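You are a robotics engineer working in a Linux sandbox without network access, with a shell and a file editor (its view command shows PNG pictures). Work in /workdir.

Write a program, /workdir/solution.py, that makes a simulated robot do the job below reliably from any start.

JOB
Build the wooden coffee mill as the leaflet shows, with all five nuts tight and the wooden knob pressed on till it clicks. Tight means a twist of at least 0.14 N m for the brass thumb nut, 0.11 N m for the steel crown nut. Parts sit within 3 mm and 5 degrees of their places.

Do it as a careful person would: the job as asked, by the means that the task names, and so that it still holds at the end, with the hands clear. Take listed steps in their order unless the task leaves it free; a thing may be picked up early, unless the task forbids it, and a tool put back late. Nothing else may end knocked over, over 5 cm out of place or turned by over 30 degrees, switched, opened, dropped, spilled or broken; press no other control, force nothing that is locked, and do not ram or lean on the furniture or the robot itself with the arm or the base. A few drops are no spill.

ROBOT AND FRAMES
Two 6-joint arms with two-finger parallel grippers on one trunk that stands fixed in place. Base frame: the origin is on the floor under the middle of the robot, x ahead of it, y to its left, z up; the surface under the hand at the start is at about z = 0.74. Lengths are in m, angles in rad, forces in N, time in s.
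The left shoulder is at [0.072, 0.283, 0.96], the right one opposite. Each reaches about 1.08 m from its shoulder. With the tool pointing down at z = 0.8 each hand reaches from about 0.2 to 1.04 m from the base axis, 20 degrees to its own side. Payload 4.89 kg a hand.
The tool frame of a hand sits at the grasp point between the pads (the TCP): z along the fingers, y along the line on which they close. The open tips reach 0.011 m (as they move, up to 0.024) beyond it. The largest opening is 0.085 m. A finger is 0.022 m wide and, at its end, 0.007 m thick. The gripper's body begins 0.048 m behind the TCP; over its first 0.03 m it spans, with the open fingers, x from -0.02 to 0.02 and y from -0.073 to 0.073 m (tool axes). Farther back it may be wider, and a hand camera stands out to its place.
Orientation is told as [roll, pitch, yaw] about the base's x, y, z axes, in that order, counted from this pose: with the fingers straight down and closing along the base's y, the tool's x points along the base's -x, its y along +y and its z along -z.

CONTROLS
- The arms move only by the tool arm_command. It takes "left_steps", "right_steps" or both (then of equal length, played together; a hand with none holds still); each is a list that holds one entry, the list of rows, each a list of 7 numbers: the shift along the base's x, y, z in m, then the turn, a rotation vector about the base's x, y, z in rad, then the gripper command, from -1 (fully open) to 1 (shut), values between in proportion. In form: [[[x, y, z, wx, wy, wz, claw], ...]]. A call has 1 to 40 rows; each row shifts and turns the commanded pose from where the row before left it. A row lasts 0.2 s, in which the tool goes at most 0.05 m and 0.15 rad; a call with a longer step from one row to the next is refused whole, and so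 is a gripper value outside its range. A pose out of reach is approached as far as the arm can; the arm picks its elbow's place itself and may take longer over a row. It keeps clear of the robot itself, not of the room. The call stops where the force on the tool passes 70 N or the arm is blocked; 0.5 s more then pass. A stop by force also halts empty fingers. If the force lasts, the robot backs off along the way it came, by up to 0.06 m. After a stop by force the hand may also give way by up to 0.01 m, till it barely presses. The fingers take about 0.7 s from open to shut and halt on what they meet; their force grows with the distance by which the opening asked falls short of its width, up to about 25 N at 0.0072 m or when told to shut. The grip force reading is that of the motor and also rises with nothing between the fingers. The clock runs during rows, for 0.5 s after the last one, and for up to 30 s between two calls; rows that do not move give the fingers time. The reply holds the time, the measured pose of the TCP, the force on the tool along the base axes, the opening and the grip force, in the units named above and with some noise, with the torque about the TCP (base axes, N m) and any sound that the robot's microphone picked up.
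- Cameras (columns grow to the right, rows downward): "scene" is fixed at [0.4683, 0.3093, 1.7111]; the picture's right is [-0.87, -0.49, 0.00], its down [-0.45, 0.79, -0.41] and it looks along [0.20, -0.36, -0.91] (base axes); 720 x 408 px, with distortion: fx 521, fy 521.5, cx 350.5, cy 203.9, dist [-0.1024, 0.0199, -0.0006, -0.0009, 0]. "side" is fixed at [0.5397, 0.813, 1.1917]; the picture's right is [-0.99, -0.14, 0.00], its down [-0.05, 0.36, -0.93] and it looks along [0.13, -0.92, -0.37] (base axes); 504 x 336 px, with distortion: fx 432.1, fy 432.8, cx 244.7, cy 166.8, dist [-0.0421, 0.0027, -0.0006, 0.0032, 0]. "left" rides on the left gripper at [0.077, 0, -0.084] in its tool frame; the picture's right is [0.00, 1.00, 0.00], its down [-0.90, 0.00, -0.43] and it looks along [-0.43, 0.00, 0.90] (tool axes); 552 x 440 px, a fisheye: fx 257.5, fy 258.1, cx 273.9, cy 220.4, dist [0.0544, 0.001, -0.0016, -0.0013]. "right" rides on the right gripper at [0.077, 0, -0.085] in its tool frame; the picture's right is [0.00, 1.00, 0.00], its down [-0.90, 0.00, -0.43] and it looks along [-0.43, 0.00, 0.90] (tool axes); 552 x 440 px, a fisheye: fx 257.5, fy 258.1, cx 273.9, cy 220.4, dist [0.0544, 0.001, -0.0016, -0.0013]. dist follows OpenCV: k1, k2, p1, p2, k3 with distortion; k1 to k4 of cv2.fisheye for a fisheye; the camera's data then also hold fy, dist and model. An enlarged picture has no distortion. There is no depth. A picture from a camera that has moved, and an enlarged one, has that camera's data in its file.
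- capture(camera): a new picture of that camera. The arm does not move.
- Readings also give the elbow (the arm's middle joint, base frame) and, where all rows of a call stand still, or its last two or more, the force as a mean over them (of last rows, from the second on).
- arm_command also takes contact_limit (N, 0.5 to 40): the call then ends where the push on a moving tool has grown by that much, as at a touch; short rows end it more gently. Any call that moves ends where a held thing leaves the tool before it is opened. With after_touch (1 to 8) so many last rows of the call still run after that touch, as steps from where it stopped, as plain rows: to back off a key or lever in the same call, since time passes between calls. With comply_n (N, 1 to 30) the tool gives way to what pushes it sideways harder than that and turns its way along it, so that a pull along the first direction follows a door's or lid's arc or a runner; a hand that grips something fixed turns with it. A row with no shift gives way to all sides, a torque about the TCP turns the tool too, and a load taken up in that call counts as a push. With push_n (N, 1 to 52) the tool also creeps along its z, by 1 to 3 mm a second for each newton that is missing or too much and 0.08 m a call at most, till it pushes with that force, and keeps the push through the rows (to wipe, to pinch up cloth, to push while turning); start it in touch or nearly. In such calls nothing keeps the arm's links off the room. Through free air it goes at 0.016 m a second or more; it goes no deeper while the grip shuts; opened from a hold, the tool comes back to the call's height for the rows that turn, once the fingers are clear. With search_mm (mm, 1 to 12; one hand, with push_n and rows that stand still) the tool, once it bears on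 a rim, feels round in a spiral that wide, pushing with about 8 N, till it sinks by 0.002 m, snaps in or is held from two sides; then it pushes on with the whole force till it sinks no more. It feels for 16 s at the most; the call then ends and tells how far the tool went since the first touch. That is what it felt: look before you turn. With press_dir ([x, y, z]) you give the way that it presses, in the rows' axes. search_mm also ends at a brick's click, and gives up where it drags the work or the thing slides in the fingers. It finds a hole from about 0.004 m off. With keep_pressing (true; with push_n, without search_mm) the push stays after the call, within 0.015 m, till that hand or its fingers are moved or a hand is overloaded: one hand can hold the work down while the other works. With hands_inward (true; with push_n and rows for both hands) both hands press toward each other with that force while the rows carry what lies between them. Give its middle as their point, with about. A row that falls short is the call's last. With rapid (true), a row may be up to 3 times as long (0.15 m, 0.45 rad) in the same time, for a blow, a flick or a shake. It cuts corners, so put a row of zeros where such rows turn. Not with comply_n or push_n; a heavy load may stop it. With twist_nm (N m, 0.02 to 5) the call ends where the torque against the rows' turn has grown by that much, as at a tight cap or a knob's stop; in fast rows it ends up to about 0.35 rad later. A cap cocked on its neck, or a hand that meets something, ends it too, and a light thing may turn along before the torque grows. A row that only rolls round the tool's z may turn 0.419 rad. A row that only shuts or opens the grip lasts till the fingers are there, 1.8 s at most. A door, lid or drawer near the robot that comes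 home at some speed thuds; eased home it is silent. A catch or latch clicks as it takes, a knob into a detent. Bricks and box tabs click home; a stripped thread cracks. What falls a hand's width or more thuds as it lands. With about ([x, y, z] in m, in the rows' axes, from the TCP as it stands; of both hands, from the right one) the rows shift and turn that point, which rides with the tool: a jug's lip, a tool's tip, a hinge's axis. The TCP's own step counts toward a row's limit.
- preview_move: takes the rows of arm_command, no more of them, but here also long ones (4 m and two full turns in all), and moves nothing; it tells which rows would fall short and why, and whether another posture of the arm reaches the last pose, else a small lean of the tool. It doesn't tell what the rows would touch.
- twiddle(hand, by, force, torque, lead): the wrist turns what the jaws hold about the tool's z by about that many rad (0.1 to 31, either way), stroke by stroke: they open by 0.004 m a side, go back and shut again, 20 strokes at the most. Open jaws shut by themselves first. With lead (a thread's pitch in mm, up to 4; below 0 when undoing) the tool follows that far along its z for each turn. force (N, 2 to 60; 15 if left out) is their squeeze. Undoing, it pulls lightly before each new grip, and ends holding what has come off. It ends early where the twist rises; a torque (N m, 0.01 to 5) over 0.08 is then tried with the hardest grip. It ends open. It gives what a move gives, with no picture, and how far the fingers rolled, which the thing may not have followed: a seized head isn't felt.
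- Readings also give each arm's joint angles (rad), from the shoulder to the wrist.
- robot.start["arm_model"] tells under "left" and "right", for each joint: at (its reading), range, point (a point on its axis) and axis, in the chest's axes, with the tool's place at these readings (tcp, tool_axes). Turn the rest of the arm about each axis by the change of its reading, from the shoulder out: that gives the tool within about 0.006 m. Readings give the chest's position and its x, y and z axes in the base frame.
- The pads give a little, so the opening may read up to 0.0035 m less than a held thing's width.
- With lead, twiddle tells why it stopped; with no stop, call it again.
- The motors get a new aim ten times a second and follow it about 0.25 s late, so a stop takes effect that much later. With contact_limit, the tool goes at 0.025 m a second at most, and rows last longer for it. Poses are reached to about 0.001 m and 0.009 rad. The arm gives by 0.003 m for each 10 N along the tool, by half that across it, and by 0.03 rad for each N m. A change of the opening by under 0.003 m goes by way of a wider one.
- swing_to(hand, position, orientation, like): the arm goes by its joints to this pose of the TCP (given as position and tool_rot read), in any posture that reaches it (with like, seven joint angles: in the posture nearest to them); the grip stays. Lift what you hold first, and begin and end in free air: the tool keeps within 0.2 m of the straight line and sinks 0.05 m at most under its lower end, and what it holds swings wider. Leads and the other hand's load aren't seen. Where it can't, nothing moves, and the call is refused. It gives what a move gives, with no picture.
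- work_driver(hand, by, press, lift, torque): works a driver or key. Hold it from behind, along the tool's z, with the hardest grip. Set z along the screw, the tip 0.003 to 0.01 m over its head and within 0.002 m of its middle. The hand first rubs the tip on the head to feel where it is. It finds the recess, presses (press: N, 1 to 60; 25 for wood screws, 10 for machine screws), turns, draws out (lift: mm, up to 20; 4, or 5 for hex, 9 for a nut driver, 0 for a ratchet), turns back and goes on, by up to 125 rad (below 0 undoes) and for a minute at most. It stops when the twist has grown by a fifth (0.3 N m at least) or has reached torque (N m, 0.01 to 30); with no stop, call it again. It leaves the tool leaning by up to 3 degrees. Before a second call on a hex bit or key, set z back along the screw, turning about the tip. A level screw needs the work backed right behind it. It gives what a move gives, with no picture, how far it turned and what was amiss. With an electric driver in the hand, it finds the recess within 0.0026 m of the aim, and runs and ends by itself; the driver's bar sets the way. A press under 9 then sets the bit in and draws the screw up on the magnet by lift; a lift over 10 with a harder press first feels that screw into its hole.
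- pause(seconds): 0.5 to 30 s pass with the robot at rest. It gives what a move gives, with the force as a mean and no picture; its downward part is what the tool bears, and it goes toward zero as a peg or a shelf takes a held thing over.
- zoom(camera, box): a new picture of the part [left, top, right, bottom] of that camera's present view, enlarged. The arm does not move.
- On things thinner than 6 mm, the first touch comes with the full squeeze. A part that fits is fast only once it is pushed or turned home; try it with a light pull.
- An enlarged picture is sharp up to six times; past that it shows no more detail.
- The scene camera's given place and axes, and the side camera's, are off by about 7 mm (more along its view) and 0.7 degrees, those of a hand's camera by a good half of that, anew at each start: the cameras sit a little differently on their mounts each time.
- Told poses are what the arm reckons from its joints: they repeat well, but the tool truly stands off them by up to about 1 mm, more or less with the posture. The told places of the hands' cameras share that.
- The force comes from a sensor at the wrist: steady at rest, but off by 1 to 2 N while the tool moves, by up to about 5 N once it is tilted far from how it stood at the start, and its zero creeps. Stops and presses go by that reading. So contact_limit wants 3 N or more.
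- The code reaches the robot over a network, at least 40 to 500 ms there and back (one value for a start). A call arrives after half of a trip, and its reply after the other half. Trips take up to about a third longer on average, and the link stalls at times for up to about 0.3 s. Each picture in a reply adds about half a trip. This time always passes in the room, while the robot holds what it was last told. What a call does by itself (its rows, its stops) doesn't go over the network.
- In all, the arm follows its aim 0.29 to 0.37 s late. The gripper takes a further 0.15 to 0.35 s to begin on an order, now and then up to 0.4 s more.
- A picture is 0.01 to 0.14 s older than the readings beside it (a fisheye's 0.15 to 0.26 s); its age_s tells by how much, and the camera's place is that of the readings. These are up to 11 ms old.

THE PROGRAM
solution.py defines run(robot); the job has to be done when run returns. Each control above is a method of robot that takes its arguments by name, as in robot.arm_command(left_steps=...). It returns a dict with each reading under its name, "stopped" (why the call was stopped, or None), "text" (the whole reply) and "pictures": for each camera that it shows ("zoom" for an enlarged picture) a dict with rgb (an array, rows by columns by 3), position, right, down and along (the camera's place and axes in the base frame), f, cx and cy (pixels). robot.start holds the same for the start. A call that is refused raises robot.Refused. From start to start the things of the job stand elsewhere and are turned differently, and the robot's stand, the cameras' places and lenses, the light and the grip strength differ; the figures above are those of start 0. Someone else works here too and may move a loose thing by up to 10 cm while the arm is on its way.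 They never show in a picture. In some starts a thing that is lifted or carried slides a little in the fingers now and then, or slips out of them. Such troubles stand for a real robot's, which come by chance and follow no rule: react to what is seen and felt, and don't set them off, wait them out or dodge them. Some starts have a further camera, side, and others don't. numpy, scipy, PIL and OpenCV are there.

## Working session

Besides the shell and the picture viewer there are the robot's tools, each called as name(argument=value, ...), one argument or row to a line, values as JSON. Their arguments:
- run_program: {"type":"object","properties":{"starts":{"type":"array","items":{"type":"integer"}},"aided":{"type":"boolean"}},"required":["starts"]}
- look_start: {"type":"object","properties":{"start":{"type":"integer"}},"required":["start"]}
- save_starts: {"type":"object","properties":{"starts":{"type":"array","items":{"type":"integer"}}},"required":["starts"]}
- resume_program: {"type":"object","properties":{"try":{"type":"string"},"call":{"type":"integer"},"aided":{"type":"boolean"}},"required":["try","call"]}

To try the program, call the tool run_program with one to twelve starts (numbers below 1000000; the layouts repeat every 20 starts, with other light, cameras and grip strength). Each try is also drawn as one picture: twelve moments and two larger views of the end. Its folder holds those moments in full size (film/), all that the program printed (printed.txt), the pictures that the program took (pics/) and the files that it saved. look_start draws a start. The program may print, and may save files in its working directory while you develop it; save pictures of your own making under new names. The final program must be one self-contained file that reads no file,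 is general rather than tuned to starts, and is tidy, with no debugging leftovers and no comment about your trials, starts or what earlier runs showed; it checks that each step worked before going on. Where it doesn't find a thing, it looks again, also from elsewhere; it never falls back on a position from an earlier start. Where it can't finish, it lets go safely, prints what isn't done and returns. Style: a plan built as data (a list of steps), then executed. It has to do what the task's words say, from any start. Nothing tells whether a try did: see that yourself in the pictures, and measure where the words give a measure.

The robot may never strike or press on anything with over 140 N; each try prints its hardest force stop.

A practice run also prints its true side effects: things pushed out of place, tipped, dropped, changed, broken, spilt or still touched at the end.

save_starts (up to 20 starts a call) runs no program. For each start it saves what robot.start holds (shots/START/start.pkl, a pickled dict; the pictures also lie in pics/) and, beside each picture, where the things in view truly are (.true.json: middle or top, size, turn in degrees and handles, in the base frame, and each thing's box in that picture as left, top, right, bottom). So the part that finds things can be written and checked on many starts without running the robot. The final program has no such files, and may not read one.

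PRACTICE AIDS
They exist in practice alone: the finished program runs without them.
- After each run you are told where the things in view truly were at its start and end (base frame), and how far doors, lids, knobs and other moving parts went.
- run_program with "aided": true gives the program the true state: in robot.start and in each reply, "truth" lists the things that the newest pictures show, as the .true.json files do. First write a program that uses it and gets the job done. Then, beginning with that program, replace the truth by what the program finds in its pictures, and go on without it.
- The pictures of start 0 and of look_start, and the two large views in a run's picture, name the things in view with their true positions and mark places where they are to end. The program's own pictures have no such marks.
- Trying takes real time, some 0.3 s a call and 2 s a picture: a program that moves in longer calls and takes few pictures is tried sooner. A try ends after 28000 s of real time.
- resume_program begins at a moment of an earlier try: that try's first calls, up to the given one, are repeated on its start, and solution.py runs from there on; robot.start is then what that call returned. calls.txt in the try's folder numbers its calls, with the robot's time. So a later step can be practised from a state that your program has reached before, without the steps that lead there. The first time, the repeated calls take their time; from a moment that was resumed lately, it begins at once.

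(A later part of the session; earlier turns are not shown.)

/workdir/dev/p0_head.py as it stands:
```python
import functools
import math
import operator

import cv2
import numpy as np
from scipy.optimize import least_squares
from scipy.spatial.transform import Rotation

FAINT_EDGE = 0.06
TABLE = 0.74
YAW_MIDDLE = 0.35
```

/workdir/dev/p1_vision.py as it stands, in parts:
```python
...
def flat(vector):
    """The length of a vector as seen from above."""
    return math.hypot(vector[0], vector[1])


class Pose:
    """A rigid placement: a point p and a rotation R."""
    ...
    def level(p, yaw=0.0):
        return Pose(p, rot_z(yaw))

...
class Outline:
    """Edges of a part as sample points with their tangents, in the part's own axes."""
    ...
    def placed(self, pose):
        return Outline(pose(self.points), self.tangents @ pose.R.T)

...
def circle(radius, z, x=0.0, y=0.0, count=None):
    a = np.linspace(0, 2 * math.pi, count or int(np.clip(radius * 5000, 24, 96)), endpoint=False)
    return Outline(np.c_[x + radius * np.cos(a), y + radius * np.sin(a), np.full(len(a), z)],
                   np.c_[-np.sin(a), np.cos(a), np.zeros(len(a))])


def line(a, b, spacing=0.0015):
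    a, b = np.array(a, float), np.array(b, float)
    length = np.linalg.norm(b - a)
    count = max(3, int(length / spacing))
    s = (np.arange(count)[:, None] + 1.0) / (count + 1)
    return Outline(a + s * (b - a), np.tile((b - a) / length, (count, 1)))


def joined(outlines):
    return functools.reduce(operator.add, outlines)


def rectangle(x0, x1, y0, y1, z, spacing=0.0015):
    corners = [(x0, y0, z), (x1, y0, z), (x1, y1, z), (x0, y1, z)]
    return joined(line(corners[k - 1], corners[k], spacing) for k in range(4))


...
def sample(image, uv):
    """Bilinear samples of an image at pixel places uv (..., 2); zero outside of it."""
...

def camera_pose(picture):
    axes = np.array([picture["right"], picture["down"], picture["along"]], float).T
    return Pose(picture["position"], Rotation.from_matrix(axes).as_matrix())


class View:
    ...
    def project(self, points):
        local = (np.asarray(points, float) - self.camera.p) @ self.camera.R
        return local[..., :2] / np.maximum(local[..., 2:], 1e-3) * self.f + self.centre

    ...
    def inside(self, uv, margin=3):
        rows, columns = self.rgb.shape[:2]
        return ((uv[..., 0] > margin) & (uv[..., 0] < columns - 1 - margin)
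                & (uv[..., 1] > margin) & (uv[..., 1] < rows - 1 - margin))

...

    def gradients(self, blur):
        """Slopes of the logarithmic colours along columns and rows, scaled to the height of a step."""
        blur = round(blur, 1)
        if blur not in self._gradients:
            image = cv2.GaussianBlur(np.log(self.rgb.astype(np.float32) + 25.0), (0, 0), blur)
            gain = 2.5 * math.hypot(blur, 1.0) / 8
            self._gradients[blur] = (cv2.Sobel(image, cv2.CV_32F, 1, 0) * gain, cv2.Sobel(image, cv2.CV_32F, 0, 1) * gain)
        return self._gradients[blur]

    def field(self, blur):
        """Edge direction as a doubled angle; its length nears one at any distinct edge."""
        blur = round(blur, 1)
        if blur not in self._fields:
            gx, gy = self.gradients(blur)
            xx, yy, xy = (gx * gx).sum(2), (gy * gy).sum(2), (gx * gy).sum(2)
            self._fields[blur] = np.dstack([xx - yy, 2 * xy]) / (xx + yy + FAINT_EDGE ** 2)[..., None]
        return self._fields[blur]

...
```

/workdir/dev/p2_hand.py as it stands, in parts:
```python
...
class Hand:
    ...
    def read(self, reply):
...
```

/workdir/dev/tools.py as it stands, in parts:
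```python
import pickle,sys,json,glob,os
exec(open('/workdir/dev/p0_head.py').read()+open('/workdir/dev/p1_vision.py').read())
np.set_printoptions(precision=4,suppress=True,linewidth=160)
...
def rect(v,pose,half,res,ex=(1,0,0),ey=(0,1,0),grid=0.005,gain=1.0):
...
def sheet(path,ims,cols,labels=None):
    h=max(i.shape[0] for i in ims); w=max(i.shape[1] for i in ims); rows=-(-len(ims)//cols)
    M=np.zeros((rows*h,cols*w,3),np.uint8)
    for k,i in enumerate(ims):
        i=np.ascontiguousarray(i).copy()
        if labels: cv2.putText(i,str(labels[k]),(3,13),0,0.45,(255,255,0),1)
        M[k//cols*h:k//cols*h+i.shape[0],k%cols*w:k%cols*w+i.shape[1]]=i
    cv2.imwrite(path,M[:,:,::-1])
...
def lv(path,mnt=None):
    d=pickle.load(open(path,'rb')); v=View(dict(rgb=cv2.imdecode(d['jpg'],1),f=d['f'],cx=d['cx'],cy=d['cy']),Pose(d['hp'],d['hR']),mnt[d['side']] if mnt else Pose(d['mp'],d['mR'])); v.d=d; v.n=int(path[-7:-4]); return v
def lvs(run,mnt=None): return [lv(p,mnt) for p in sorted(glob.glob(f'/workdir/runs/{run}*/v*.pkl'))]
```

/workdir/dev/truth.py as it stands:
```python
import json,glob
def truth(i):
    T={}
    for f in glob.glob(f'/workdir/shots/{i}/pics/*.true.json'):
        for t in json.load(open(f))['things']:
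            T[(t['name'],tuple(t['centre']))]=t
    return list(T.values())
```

View /workdir/my/m.png

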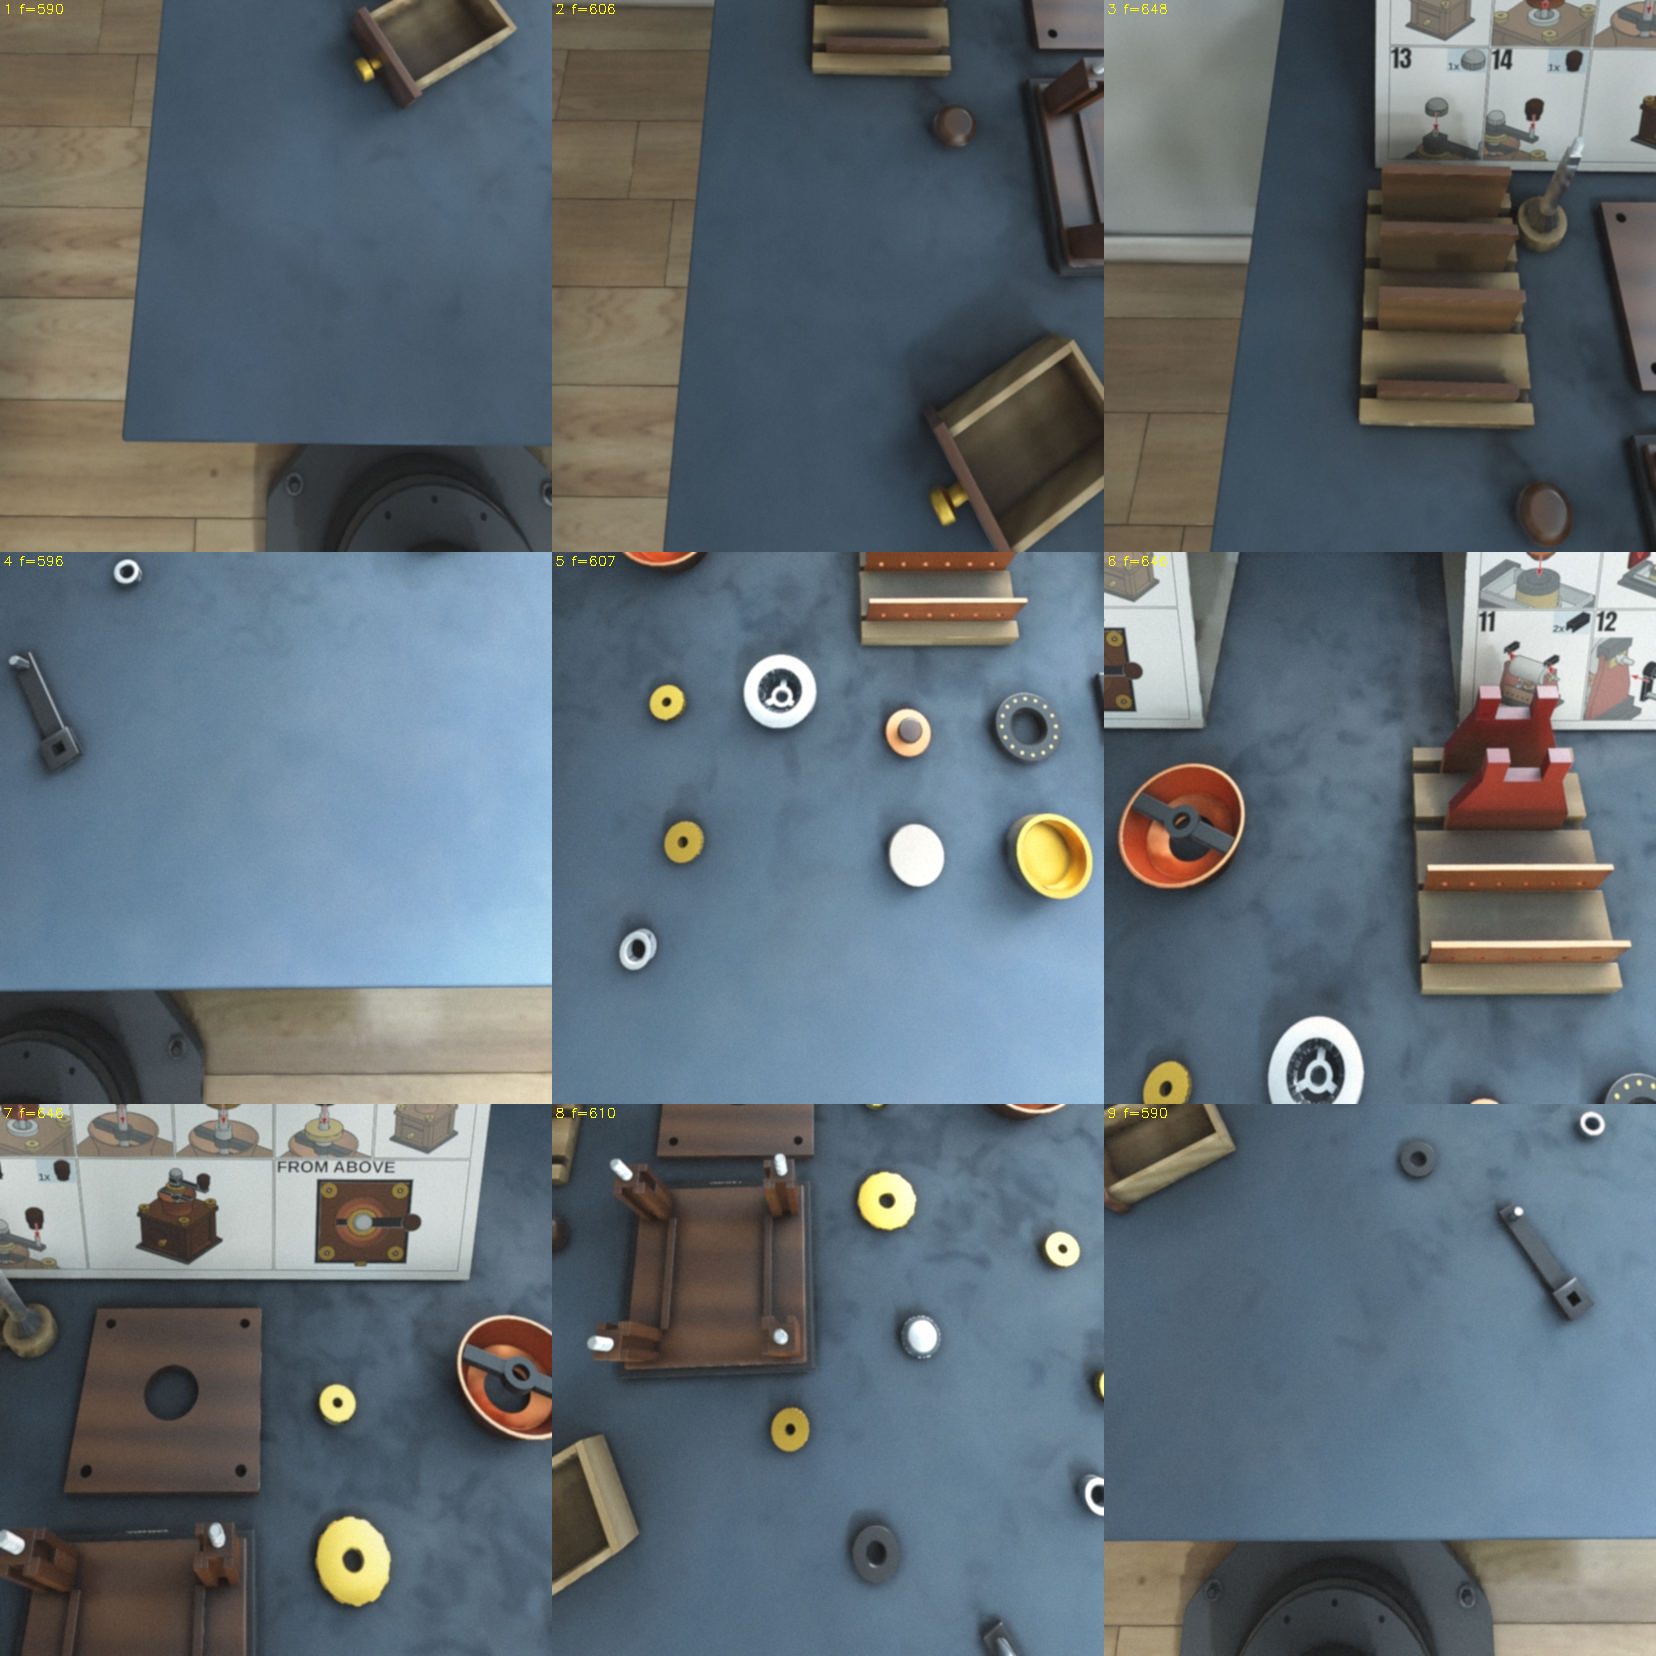

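```bash
cd /workdir; cat > dev/t.py <<'E'
exec(open('dev/tools.py').read()); exec(open('dev/truth.py').read())
ims=[];lab=[]
for i in range(20):
    vs=lvs(f'0*_start{i}/') if False else [lv(p) for p in sorted(glob.glob(f'/workdir/runs/0*_start{i}/v*.pkl')) if p.split('/')[3][:3] in('008','009','010')]
    t=[t for t in truth(i) if t['name']=='mill frame'][0]
    P=Pose.level([*t['centre'][:2],0.75],math.radians(t['yaw']))
    c=P([(a*.06,b*.06,0) for a in(-1,1) for b in (-1,1)])
    v=max(vs,key=lambda v:v.inside(v.project(c)).sum()-np.linalg.norm(v.project(P.p)-276)/1000)
    ims.append(rect(v,P,0.085,0.0005,grid=0,gain=1.3)); lab.append(f"{i} {t['yaw']}")
sheet('my/m.png',ims,5,lab)
E
python3 dev/t.py
```

```text
(no output)
```

View /workdir/my/m.png

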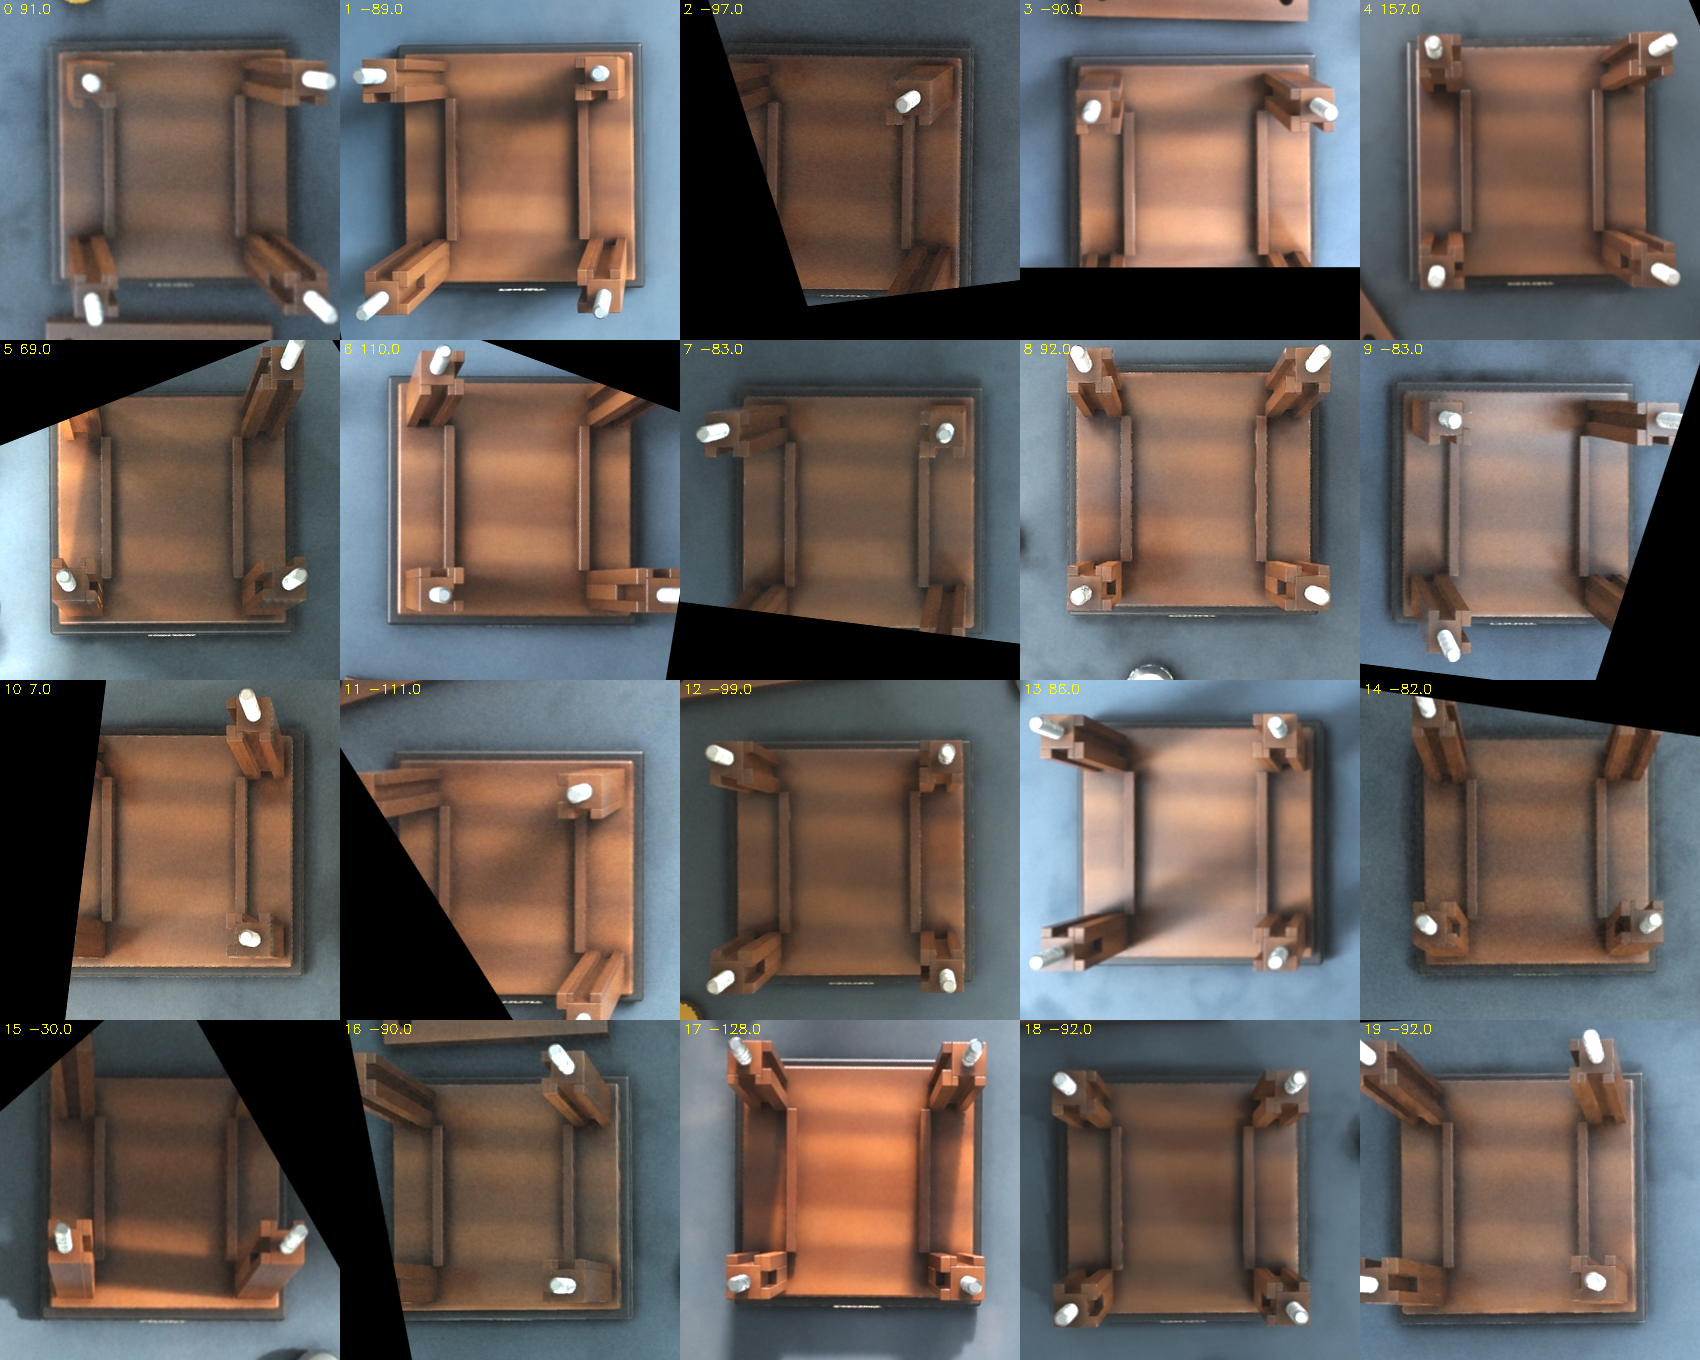

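```bash
cd /workdir; cat > dev/p3_search.py <<'E'


# ---------------------------------------------------------------- finding parts

def edge_map(views, corner, shape, step, z):
    """The views' edge directions (as doubled angles) on a level grid at height z, and how many views see each cell."""
    field, cover = np.zeros((*shape, 2), np.float32), np.zeros(shape, np.float32)
    grid = np.array([[0.0, step, corner[0]], [step, 0.0, corner[1]], [0.0, 0.0, z]])
    for view in views:
        lens = np.array([[view.f, 0.0, view.centre[0]], [0.0, view.f, view.centre[1]], [0.0, 0.0, 1.0]])
        warp = lens @ view.camera.R.T @ (grid - np.outer(view.camera.p, (0, 0, 1)))
        rows, columns = view.rgb.shape[:2]
        seen = np.array([[4, 4, 1], [columns - 5, 4, 1], [columns - 5, rows - 5, 1], [4, rows - 5, 1]]) @ np.linalg.inv(warp).T
        seen = seen[:, :2] / seen[:, 2:]
        left, top = np.clip(seen.min(0), 0, shape[::-1]).astype(int)
        right, bottom = np.clip(seen.max(0), 0, shape[::-1]).astype(int)
        if right - left < 8 or bottom - top < 8:
            continue
        pixels = step * view.f / (view.camera.p[2] - z)
        image = cv2.GaussianBlur(view.logarithm(), (0, 0), max(0.9 * pixels, 0.8))
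        image = cv2.warpPerspective(image, warp @ [[1, 0, left], [0, 1, top], [0, 0, 1]], (right - left, bottom - top),
                                    flags=cv2.INTER_LINEAR | cv2.WARP_INVERSE_MAP, borderMode=cv2.BORDER_REPLICATE)
        inside = cv2.fillConvexPoly(np.zeros(image.shape[:2], np.float32), np.int32(seen - (left, top)), 1.0)
        slopes = [cv2.Sobel(image, cv2.CV_32F, *order) * 0.4 for order in ((0, 1), (1, 0))]
        field[top:bottom, left:right] += doubled_angles(*slopes) * inside[..., None]
        cover[top:bottom, left:right] += inside
    return field / np.maximum(cover, 1)[..., None], np.minimum(cover, 1)


def search(views, outline, area, yaws=(0.0,), step=0.001, z=TABLE, count=8):
    """The poses within area (x0, x1, y0, y1) at which an upright outline best agrees with the views."""
    half = math.ceil(np.hypot(*outline.points[:, :2].T).max() / step) + 1
    corner = np.array([area[0], area[2]]) - half * step
    shape = tuple(round((area[k + 1] - area[k]) / step) + 2 * half + 1 for k in (0, 2))
    heights = np.round(outline.points[:, 2], 4)
    maps = {height: edge_map(views, corner, shape, step, z + height) for height in set(heights)}
    best, best_yaw = np.full(shape, -1.0, np.float32), np.zeros(shape)
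    for yaw in yaws:
        turned = outline.placed(Pose.level((0, 0, 0), yaw))
        cells = np.rint(turned.points[:, :2] / step).astype(int) + half
        tx, ty = turned.tangents[:, 0], turned.tangents[:, 1]
        wanted = np.c_[ty * ty - tx * tx, -2 * tx * ty, np.ones(len(tx))] / len(outline)
        total, share = 0.0, 0.0
        for height, (field, cover) in maps.items():
            kernel = np.zeros((2 * half + 1, 2 * half + 1, 3), np.float32)
            np.add.at(kernel, tuple(cells[heights == height].T), wanted[heights == height])
            total += sum(cv2.filter2D(field[..., k], -1, kernel[..., k]) for k in (0, 1))
            share += cv2.filter2D(cover, -1, kernel[..., 2])
        score = total / np.maximum(share, 0.7)
        best_yaw[score > best] = yaw
        best = np.maximum(best, score)
    best, best_yaw = best[half:-half, half:-half], best_yaw[half:-half, half:-half]
    found = []
    for _ in range(count):
        i, j = np.unravel_index(best.argmax(), best.shape)
        if best[i, j] <= 0.1:
            break
        found.append((float(best[i, j]), Pose.level((area[0] + i * step, area[2] + j * step, z), best_yaw[i, j])))
        cv2.circle(best, (int(j), int(i)), max(half // 2, round(0.012 / step)), -1.0, -1)
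    return found
E
python3 - <<'E'
import re
s=open('/workdir/dev/p1_vision.py').read()
s=s.replace('''def camera_pose(picture):''','''def doubled_angles(gx, gy):
    """Edge direction as a doubled angle, from the slopes of the colours; its length nears one at any distinct edge."""
    xx, yy, xy = (gx * gx).sum(2), (gy * gy).sum(2), (gx * gy).sum(2)
    return np.dstack([xx - yy, 2 * xy]) / (xx + yy + FAINT_EDGE ** 2)[..., None]


def camera_pose(picture):''')
s=s.replace('''    def gradients(self, blur):''','''    def logarithm(self):
        return np.log(self.rgb.astype(np.float32) + 25.0)

    def gradients(self, blur):''')
s=s.replace("cv2.GaussianBlur(np.log(self.rgb.astype(np.float32) + 25.0), (0, 0), blur)","cv2.GaussianBlur(self.logarithm(), (0, 0), blur)")
s=s.replace('''        """Edge direction as a doubled angle; its length nears one at any distinct edge."""
        blur = round(blur, 1)
        if blur not in self._fields:
            gx, gy = self.gradients(blur)
            xx, yy, xy = (gx * gx).sum(2), (gy * gy).sum(2), (gx * gy).sum(2)
            self._fields[blur] = np.dstack([xx - yy, 2 * xy]) / (xx + yy + FAINT_EDGE ** 2)[..., None]
''','''        blur = round(blur, 1)
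        if blur not in self._fields:
            self._fields[blur] = doubled_angles(*self.gradients(blur))
''')
open('/workdir/dev/p1_vision.py','w').write(s)
s=open('/workdir/dev/tools.py').read()
s=s.replace("exec(open('/workdir/dev/p0_head.py').read()+open('/workdir/dev/p1_vision.py').read())","exec(''.join(open(f).read() for f in sorted(glob.glob('/workdir/dev/p[0-9]_*.py'))))\nexec(open('/workdir/dev/truth.py').read())")
s+='''
def survey_views(i): return [lv(p) for p in sorted(glob.glob(f'/workdir/runs/0*_start{i}/v*.pkl')) if p.split('/')[3][:3] in('008','009','010')]
'''
open('/workdir/dev/tools.py','w').write(s)
E
ls runs/005_start0/pics | head -60; cat runs/005_start0/printed.txt | head -40
```

```text
000_left.json
000_left.png
000_right.json
000_right.png
000_scene.json
000_scene.png
000_side.json
000_side.png
002_zoom.json
002_zoom.png
003_zoom.json
003_zoom.png
006_zoom.json
006_zoom.png
008_zoom.json
008_zoom.png
011_zoom.json
011_zoom.png
013_zoom.json
013_zoom.png
016_zoom.json
016_zoom.png
019_zoom.json
019_zoom.png
023_zoom.json
023_zoom.png
027_zoom.json
027_zoom.png
030_zoom.json
030_zoom.png
034_zoom.json
034_zoom.png
038_zoom.json
038_zoom.png
041_zoom.json
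041_zoom.png
045_zoom.json
045_zoom.png
050_zoom.json
050_zoom.png
054_zoom.json
054_zoom.png
058_zoom.json
058_zoom.png
061_zoom.json
061_zoom.png
065_zoom.json
065_zoom.png
069_zoom.json
069_zoom.png
072_zoom.json
072_zoom.png
076_zoom.json
076_zoom.png
080_zoom.json
080_zoom.png
083_zoom.json
083_zoom.png
087_zoom.json
087_zoom.png
[0.737, -0.299, 0.752]
[0.859, -0.211, 0.76]
[0.592, -0.219, 0.746]
[0.767, -0.104, 0.744]
[0.565, -0.088, 0.744]
[0.496, -0.171, 0.753]
[0.647, -0.241, 0.746]
[ 0.68295059 -0.11327861  0.75      ]
[0.74651267 0.13259446 0.76      ]
```

```bash
cd /workdir; python3 - <<'E'
import glob,cv2,numpy as np
fs=sorted(glob.glob('runs/005_start0/pics/*_zoom.png'))
ims=[cv2.resize(cv2.imread(f),(330,330),interpolation=cv2.INTER_AREA)[::-1,::-1].copy() for f in fs]
cols=6; rows=-(-len(ims)//cols)
M=np.zeros((rows*330,cols*330,3),np.uint8)
for k,(i,f) in enumerate(zip(ims,fs)):
    cv2.putText(i,f.split('/')[-1][:3],(4,14),0,0.45,(0,255,255),1)
    M[k//cols*330:k//cols*330+330,k%cols*330:k%cols*330+330]=i
cv2.imwrite('my/m.png',M)
E
```

```text
(no output)
```

View /workdir/my/m.png

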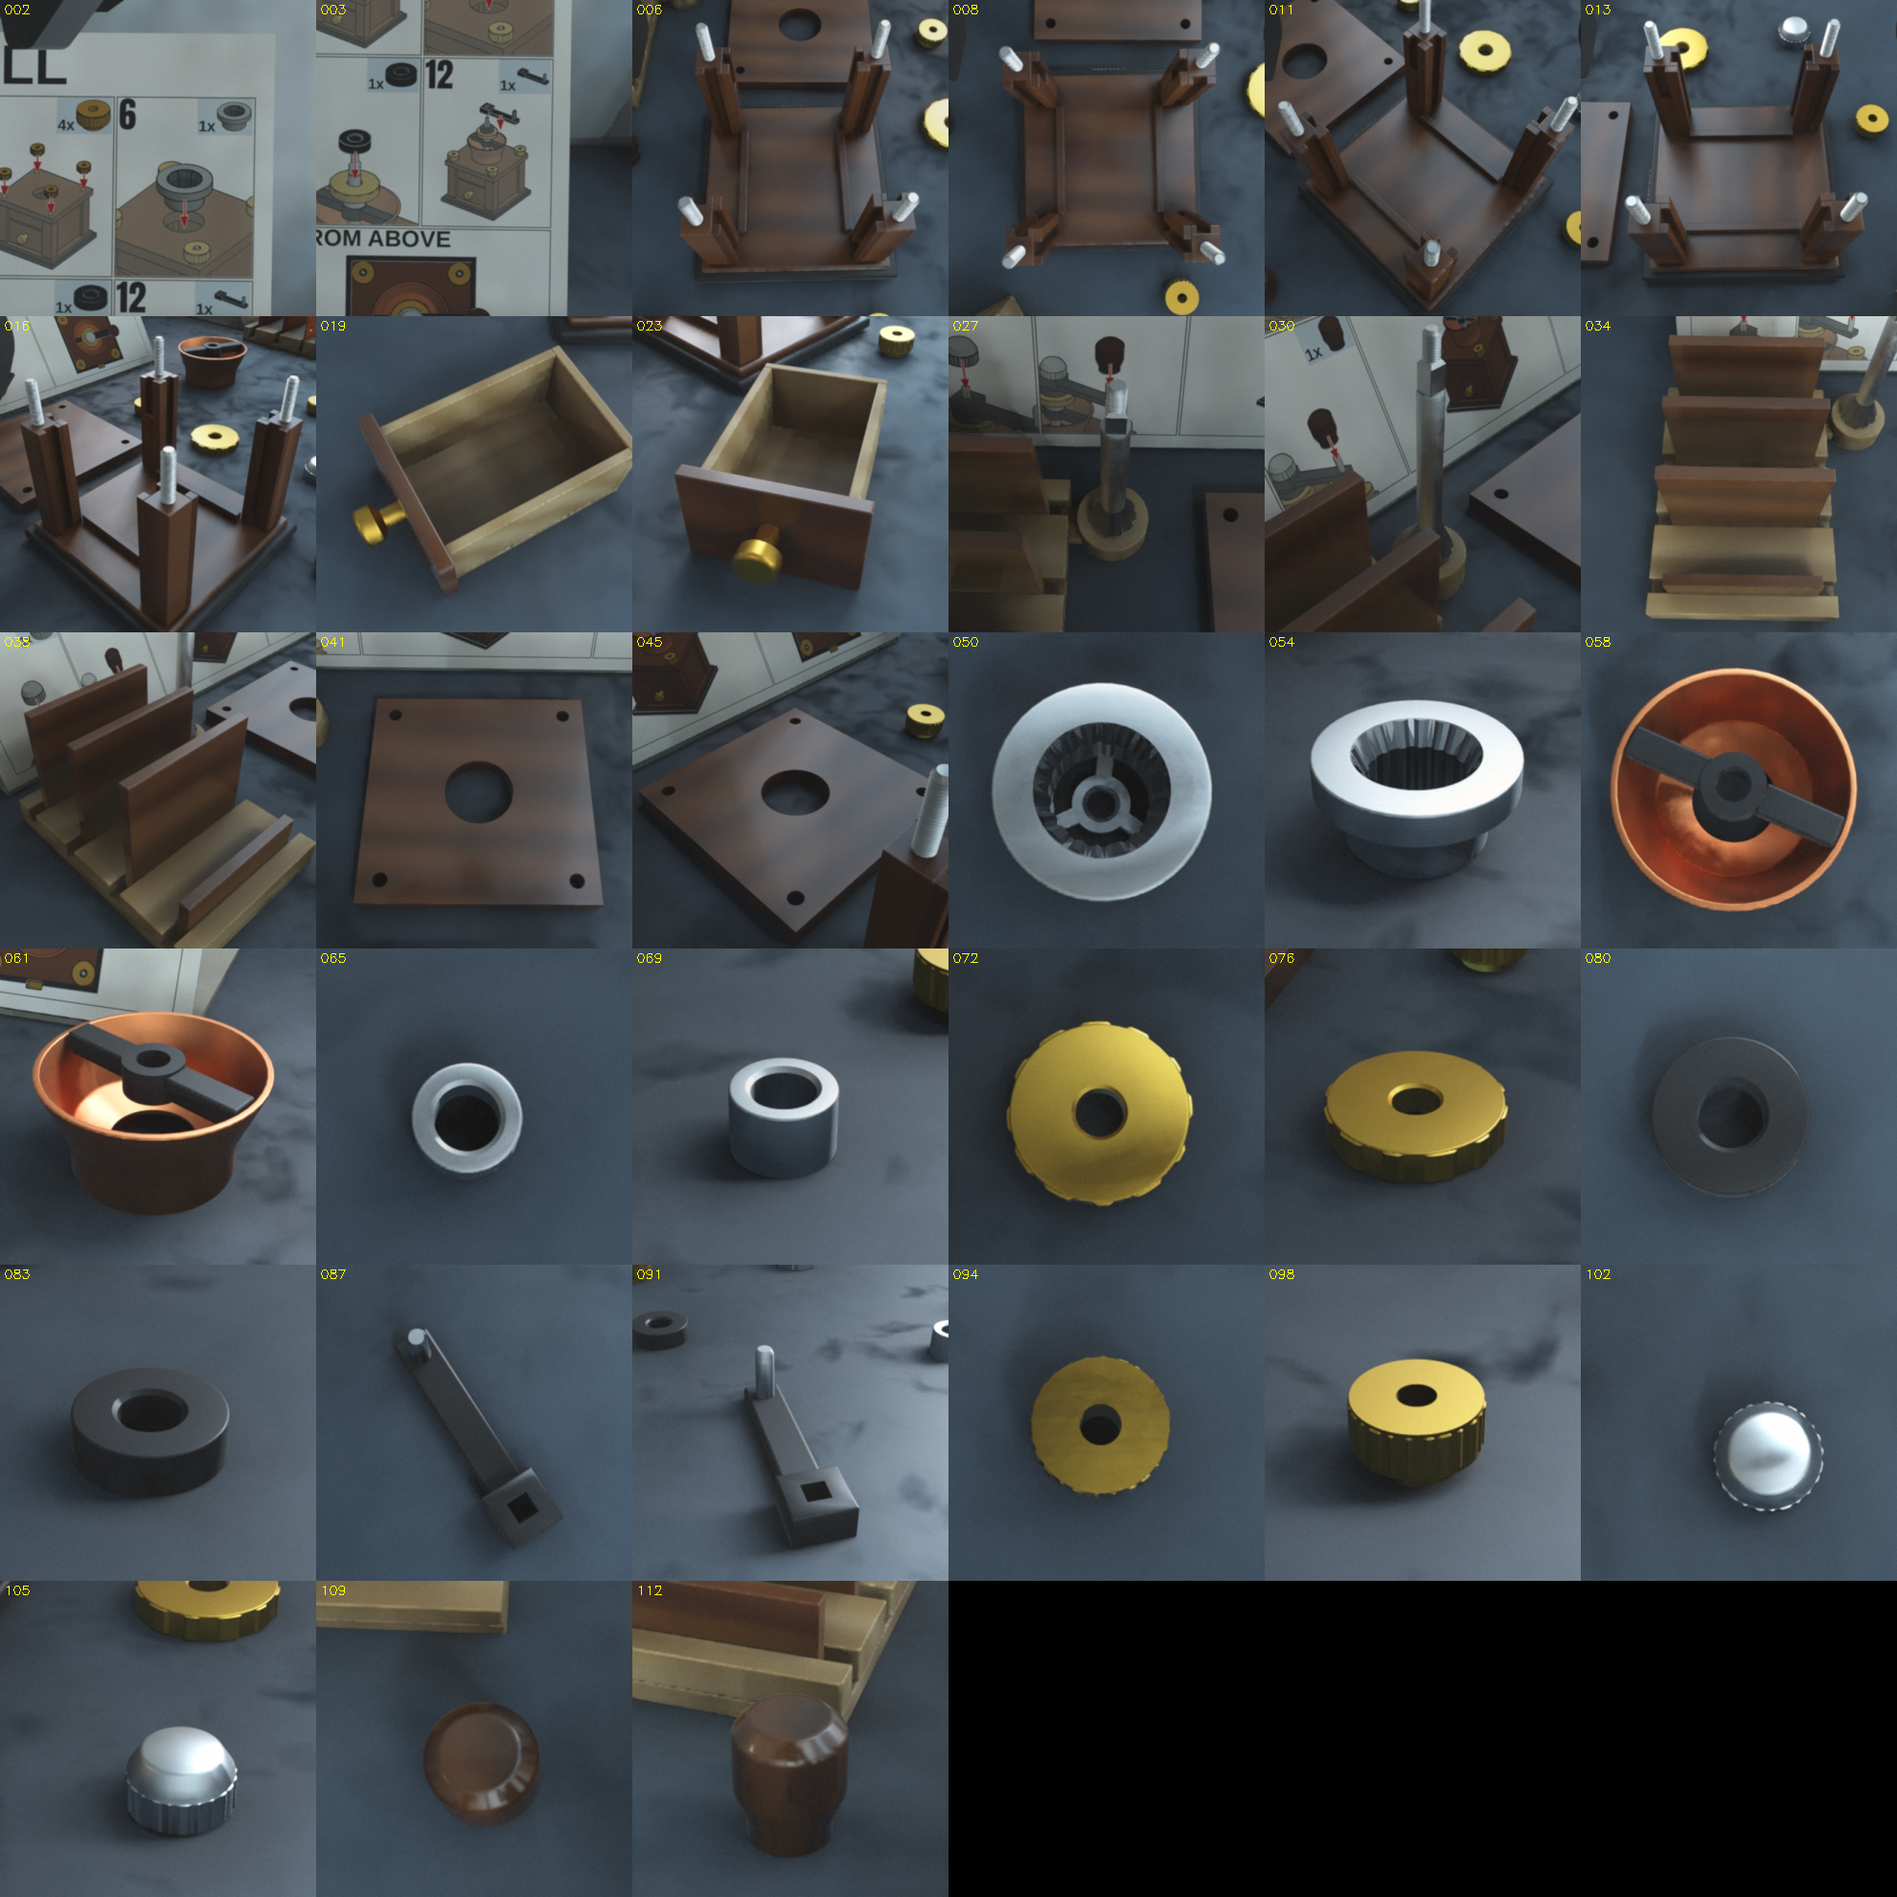

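```bash
cd /workdir; cat > dev/p4_parts.py <<'E'


# ---------------------------------------------------------------- the parts

def mirrored(outline, x=(1, -1), y=(1, -1)):
    return joined(Outline(outline.points * (a, b, 1), outline.tangents * (a, b, 1)) for a in x for b in y)


def path(z, *corners, spacing=0.0015):
    return joined(line((*a, z), (*b, z), spacing) for a, b in zip(corners, corners[1:]))


def ring(radius, z):
    return circle(radius, z, count=12).points


class Kind:
    """A kind of part. Its origin is in its underside, and skin holds points on its upper surface."""

    def __init__(self, name, outline, skin, period=0.0):
        self.name, self.outline, self.skin, self.period = name, outline, np.array(skin, float), period
        self.radius = np.hypot(*outline.points[:, :2].T).max()
        self.height = outline.points[:, 2].max()

    def yaws(self):
        return np.arange(0.0, self.period, 0.0022 / self.radius) if self.period else [0.0]


FRAME = Kind("frame",
             mirrored(path(0.016, (0.056, 0.0), (0.056, 0.034)) + path(0.016, (0.0, 0.056), (0.034, 0.056))
                      + path(0.02, (0.029, 0.0), (0.029, 0.033)) + path(0.02, (0.033, 0.0), (0.033, 0.033))
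                      + path(0.085, (0.035, 0.053), (0.053, 0.053), (0.053, 0.035), spacing=0.001)
                      + circle(0.003, 0.107, 0.046, 0.046, 12)),
             ring(0.02, 0.016), math.pi)
DRAWER = Kind("drawer",
              mirrored(path(0.042, (0.0, -0.0345), (0.034, -0.0345), (0.034, -0.029), (0.0, -0.029))
                       + path(0.038, (0.028, -0.029), (0.028, 0.0535), (0.0, 0.0535))
                       + path(0.038, (0.024, -0.029), (0.024, 0.0495), (0.0, 0.0495)), y=(1,)),
              [(x, y, 0.038) for x in (-0.026, 0.026) for y in (-0.02, 0.0, 0.02, 0.04)], 2 * math.pi)
PANEL = Kind("wall panel", rectangle(-0.0385, 0.0385, -0.003, 0.003, 0.069, 0.001),
             [(x, 0.0, 0.069) for x in np.linspace(-0.03, 0.03, 7)], math.pi)
RAIL = Kind("front rail", rectangle(-0.0385, 0.0385, -0.003, 0.003, 0.025, 0.001),
            [(x, 0.0, 0.025) for x in np.linspace(-0.03, 0.03, 7)], math.pi)
PLATE = Kind("top plate",
             rectangle(-0.057, 0.057, -0.057, 0.057, 0.01, 0.003) + circle(0.0174, 0.01, count=60)
             + mirrored(circle(0.0035, 0.01, 0.046, 0.046, 16)), ring(0.035, 0.01), math.pi / 2)
NUT = Kind("thumb nut", circle(0.0108, 0.013) + circle(0.0032, 0.013), ring(0.007, 0.013))
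BURR = Kind("ring burr", circle(0.024, 0.024) + circle(0.015, 0.024), ring(0.0195, 0.024))
HOPPER = Kind("hopper",
              circle(0.038, 0.038) + circle(0.0358, 0.038) + circle(0.0055, 0.04)
              + mirrored(path(0.038, (0.011, 0.005), (0.033, 0.005), spacing=0.001)), ring(0.037, 0.038), math.pi)
SPACER = Kind("spacer", circle(0.009, 0.012) + circle(0.0057, 0.012), ring(0.0076, 0.012))
WHEEL = Kind("grind wheel", circle(0.0195, 0.008) + circle(0.0056, 0.008), ring(0.012, 0.008))
LOCK = Kind("lock ring", circle(0.013, 0.008) + circle(0.0056, 0.008), ring(0.0095, 0.008))
CRANK = Kind("crank",
             rectangle(-0.01, 0.01, -0.01, 0.01, 0.012, 0.001) + rectangle(-0.0039, 0.0039, -0.0039, 0.0039, 0.012, 0.001)
             + path(0.006, (0.012, 0.006), (0.072, 0.006), (0.072, -0.006), (0.012, -0.006))
             + circle(0.0033, 0.026, 0.065, 0.0, 16), [(x, 0.0, 0.006) for x in np.linspace(0.02, 0.05, 7)], 2 * math.pi)
CROWN = Kind("crown nut", circle(0.011, 0.008) + circle(0.0083, 0.015), ring(0.004, 0.016))
KNOB = Kind("knob", circle(0.012, 0.027) + circle(0.0085, 0.032, count=20), ring(0.005, 0.032))
E
cat > dev/t.py <<'E'
exec(open('dev/tools.py').read())
import time
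AREA=(0.32,1.03,-0.47,0.35)
names={'frame':'mill frame','drawer':'grounds drawer','wall panel':'mill wall panel','front rail':'mill front rail','top plate':'mill top plate','thumb nut':'brass thumb nut','ring burr':'steel ring burr','hopper':'copper bean hopper','spacer':'steel spacer','grind wheel':'notched grind wheel','lock ring':'black lock ring','crank':'mill crank arm'}
out={}
for i in map(int,sys.argv[1:]):
    vs=survey_views(i); T=truth(i)
    for K in (FRAME,DRAWER,PANEL,RAIL,PLATE,NUT,BURR,HOPPER,SPACER,WHEEL,LOCK,CRANK,CROWN,KNOB):
        t0=time.time()
        step=0.0015 if K.period else 0.001
        c=search(vs,K.outline,AREA,K.yaws(),step,TABLE+(0.006 if K in(PANEL,RAIL) else 0))
        s=''
        for sc,p in c:
            q=p([0.031,0,0]) if K is CRANK else p.p
            hit=any(t['name']==names.get(K.name) and flat(q-t['centre'])<0.012 for t in T)
            s+=f" {'*' if hit else ' '}{sc:.2f}"
        out[i,K.name]=[(sc,p.p,p.yaw) for sc,p in c]
        print(i,f'{K.name:12s} {time.time()-t0:4.1f}s',s)
pickle.dump(out,open(f'dev/cand{sys.argv[1]}.pkl','wb'))
E
python3 dev/t.py 0 1
```

```text
0 frame        16.8s  *0.66  0.61  0.53  0.51  0.51  0.51  0.50  0.48
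0 drawer       10.3s  *0.80  0.64  0.63  0.62  0.62  0.61  0.60  0.60
0 wall panel    1.6s   0.92  0.90  0.89  0.89  0.88  0.87  0.87  0.86
0 front rail    1.6s   0.91  0.88  0.87  0.87  0.87  0.86  0.85 *0.85
0 top plate     2.4s  *0.86  0.42  0.42  0.39  0.39  0.38  0.36  0.36
0 thumb nut     0.1s  *0.98  0.98 *0.98  0.67  0.67  0.66  0.63  0.63
0 ring burr     0.1s  *0.97  0.78  0.68  0.62  0.60  0.56  0.49  0.46
0 hopper        3.1s  *0.86  0.47  0.45  0.42  0.42  0.42  0.41  0.41
0 spacer        0.1s   0.79  0.75  0.73  0.73 *0.67  0.66  0.64  0.63
0 grind wheel   0.1s  *0.94  0.73  0.72  0.69  0.68  0.61  0.60  0.59
0 lock ring     0.1s   0.91  0.87  0.84  0.84 *0.77  0.74  0.70  0.68
0 crank        23.1s   0.58  0.56  0.55 *0.54  0.51  0.50  0.49  0.49
0 crown nut     0.2s   0.91  0.84  0.82  0.81  0.79  0.73  0.73  0.69
0 knob          0.2s   0.94  0.92  0.91  0.89  0.81  0.81  0.80  0.69
1 frame        17.0s  *0.66  0.60  0.57  0.56  0.51  0.50  0.48  0.47
1 drawer       11.4s  *0.90  0.69  0.68  0.66  0.64  0.63  0.63  0.61
1 wall panel    1.8s   0.93  0.89  0.89  0.89  0.88  0.88  0.87  0.87
1 front rail    1.8s  *0.90  0.89  0.89  0.89  0.88  0.87  0.87  0.86
1 top plate     2.7s  *0.87  0.56  0.51  0.41  0.41  0.38  0.37  0.36
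1 thumb nut     0.1s   0.98 *0.97 *0.97  0.68  0.61  0.59  0.59  0.58
1 ring burr     0.2s  *0.97  0.72  0.64  0.61  0.55  0.49  0.48  0.47
1 hopper        3.5s  *0.92  0.51  0.44  0.43  0.42  0.42  0.41  0.41
1 spacer        0.1s  *0.94  0.69  0.69  0.68  0.68  0.66  0.62  0.62
1 grind wheel   0.2s  *0.91  0.69  0.66  0.62  0.60  0.59  0.59  0.56
1 lock ring     0.1s  *0.87  0.80  0.77  0.71  0.68  0.66  0.63  0.60
1 crank        27.4s  *0.64  0.61  0.60  0.53  0.51  0.51  0.50  0.50
1 crown nut     0.3s   0.80  0.78  0.78  0.76  0.73  0.66  0.66  0.62
1 knob          0.3s   0.86  0.86  0.79  0.78  0.76  0.70  0.69  0.65
```

```bash
cd /workdir; cat > dev/t.py <<'E'
exec(open('dev/tools.py').read())
def mosaic(vs,z=0.745,step=0.002,area=(0.28,1.06,-0.5,0.38)):
    X,Y=np.meshgrid(np.arange(area[1],area[0],-step),np.arange(area[3],area[2],-step),indexing='ij'); P=np.stack([X,Y,np.full(X.shape,z)],-1)
    im=np.zeros(X.shape+(3,),np.uint8); best=np.zeros(X.shape)
    for v in vs:
        uv=v.project(P); w=276-np.abs(uv-276).max(-1); c=sample(cv2.GaussianBlur(v.rgb,(0,0),1.2),uv)
        im[w>best]=c[w>best]; best=np.maximum(best,w)
    return im,best>0
ims=[];lab=[]
for i in map(int,sys.argv[1:]):
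    im,ok=mosaic(survey_views(i))
    L=np.log(im+10.0); w=L[...,0]-L[...,2]; m=np.median(w[ok]); w=w-m
    ims+= [im, cv2.applyColorMap(np.clip((w+0.2)*255/1.0,0,255).astype(np.uint8),cv2.COLORMAP_TURBO)[...,::-1]]; lab+=[i,f'{m:.2f}']
sheet('my/m.png',ims,4,lab)
E
python3 dev/t.py 0 2 5 6 13 15 17 19
```

```text
(no output)
```

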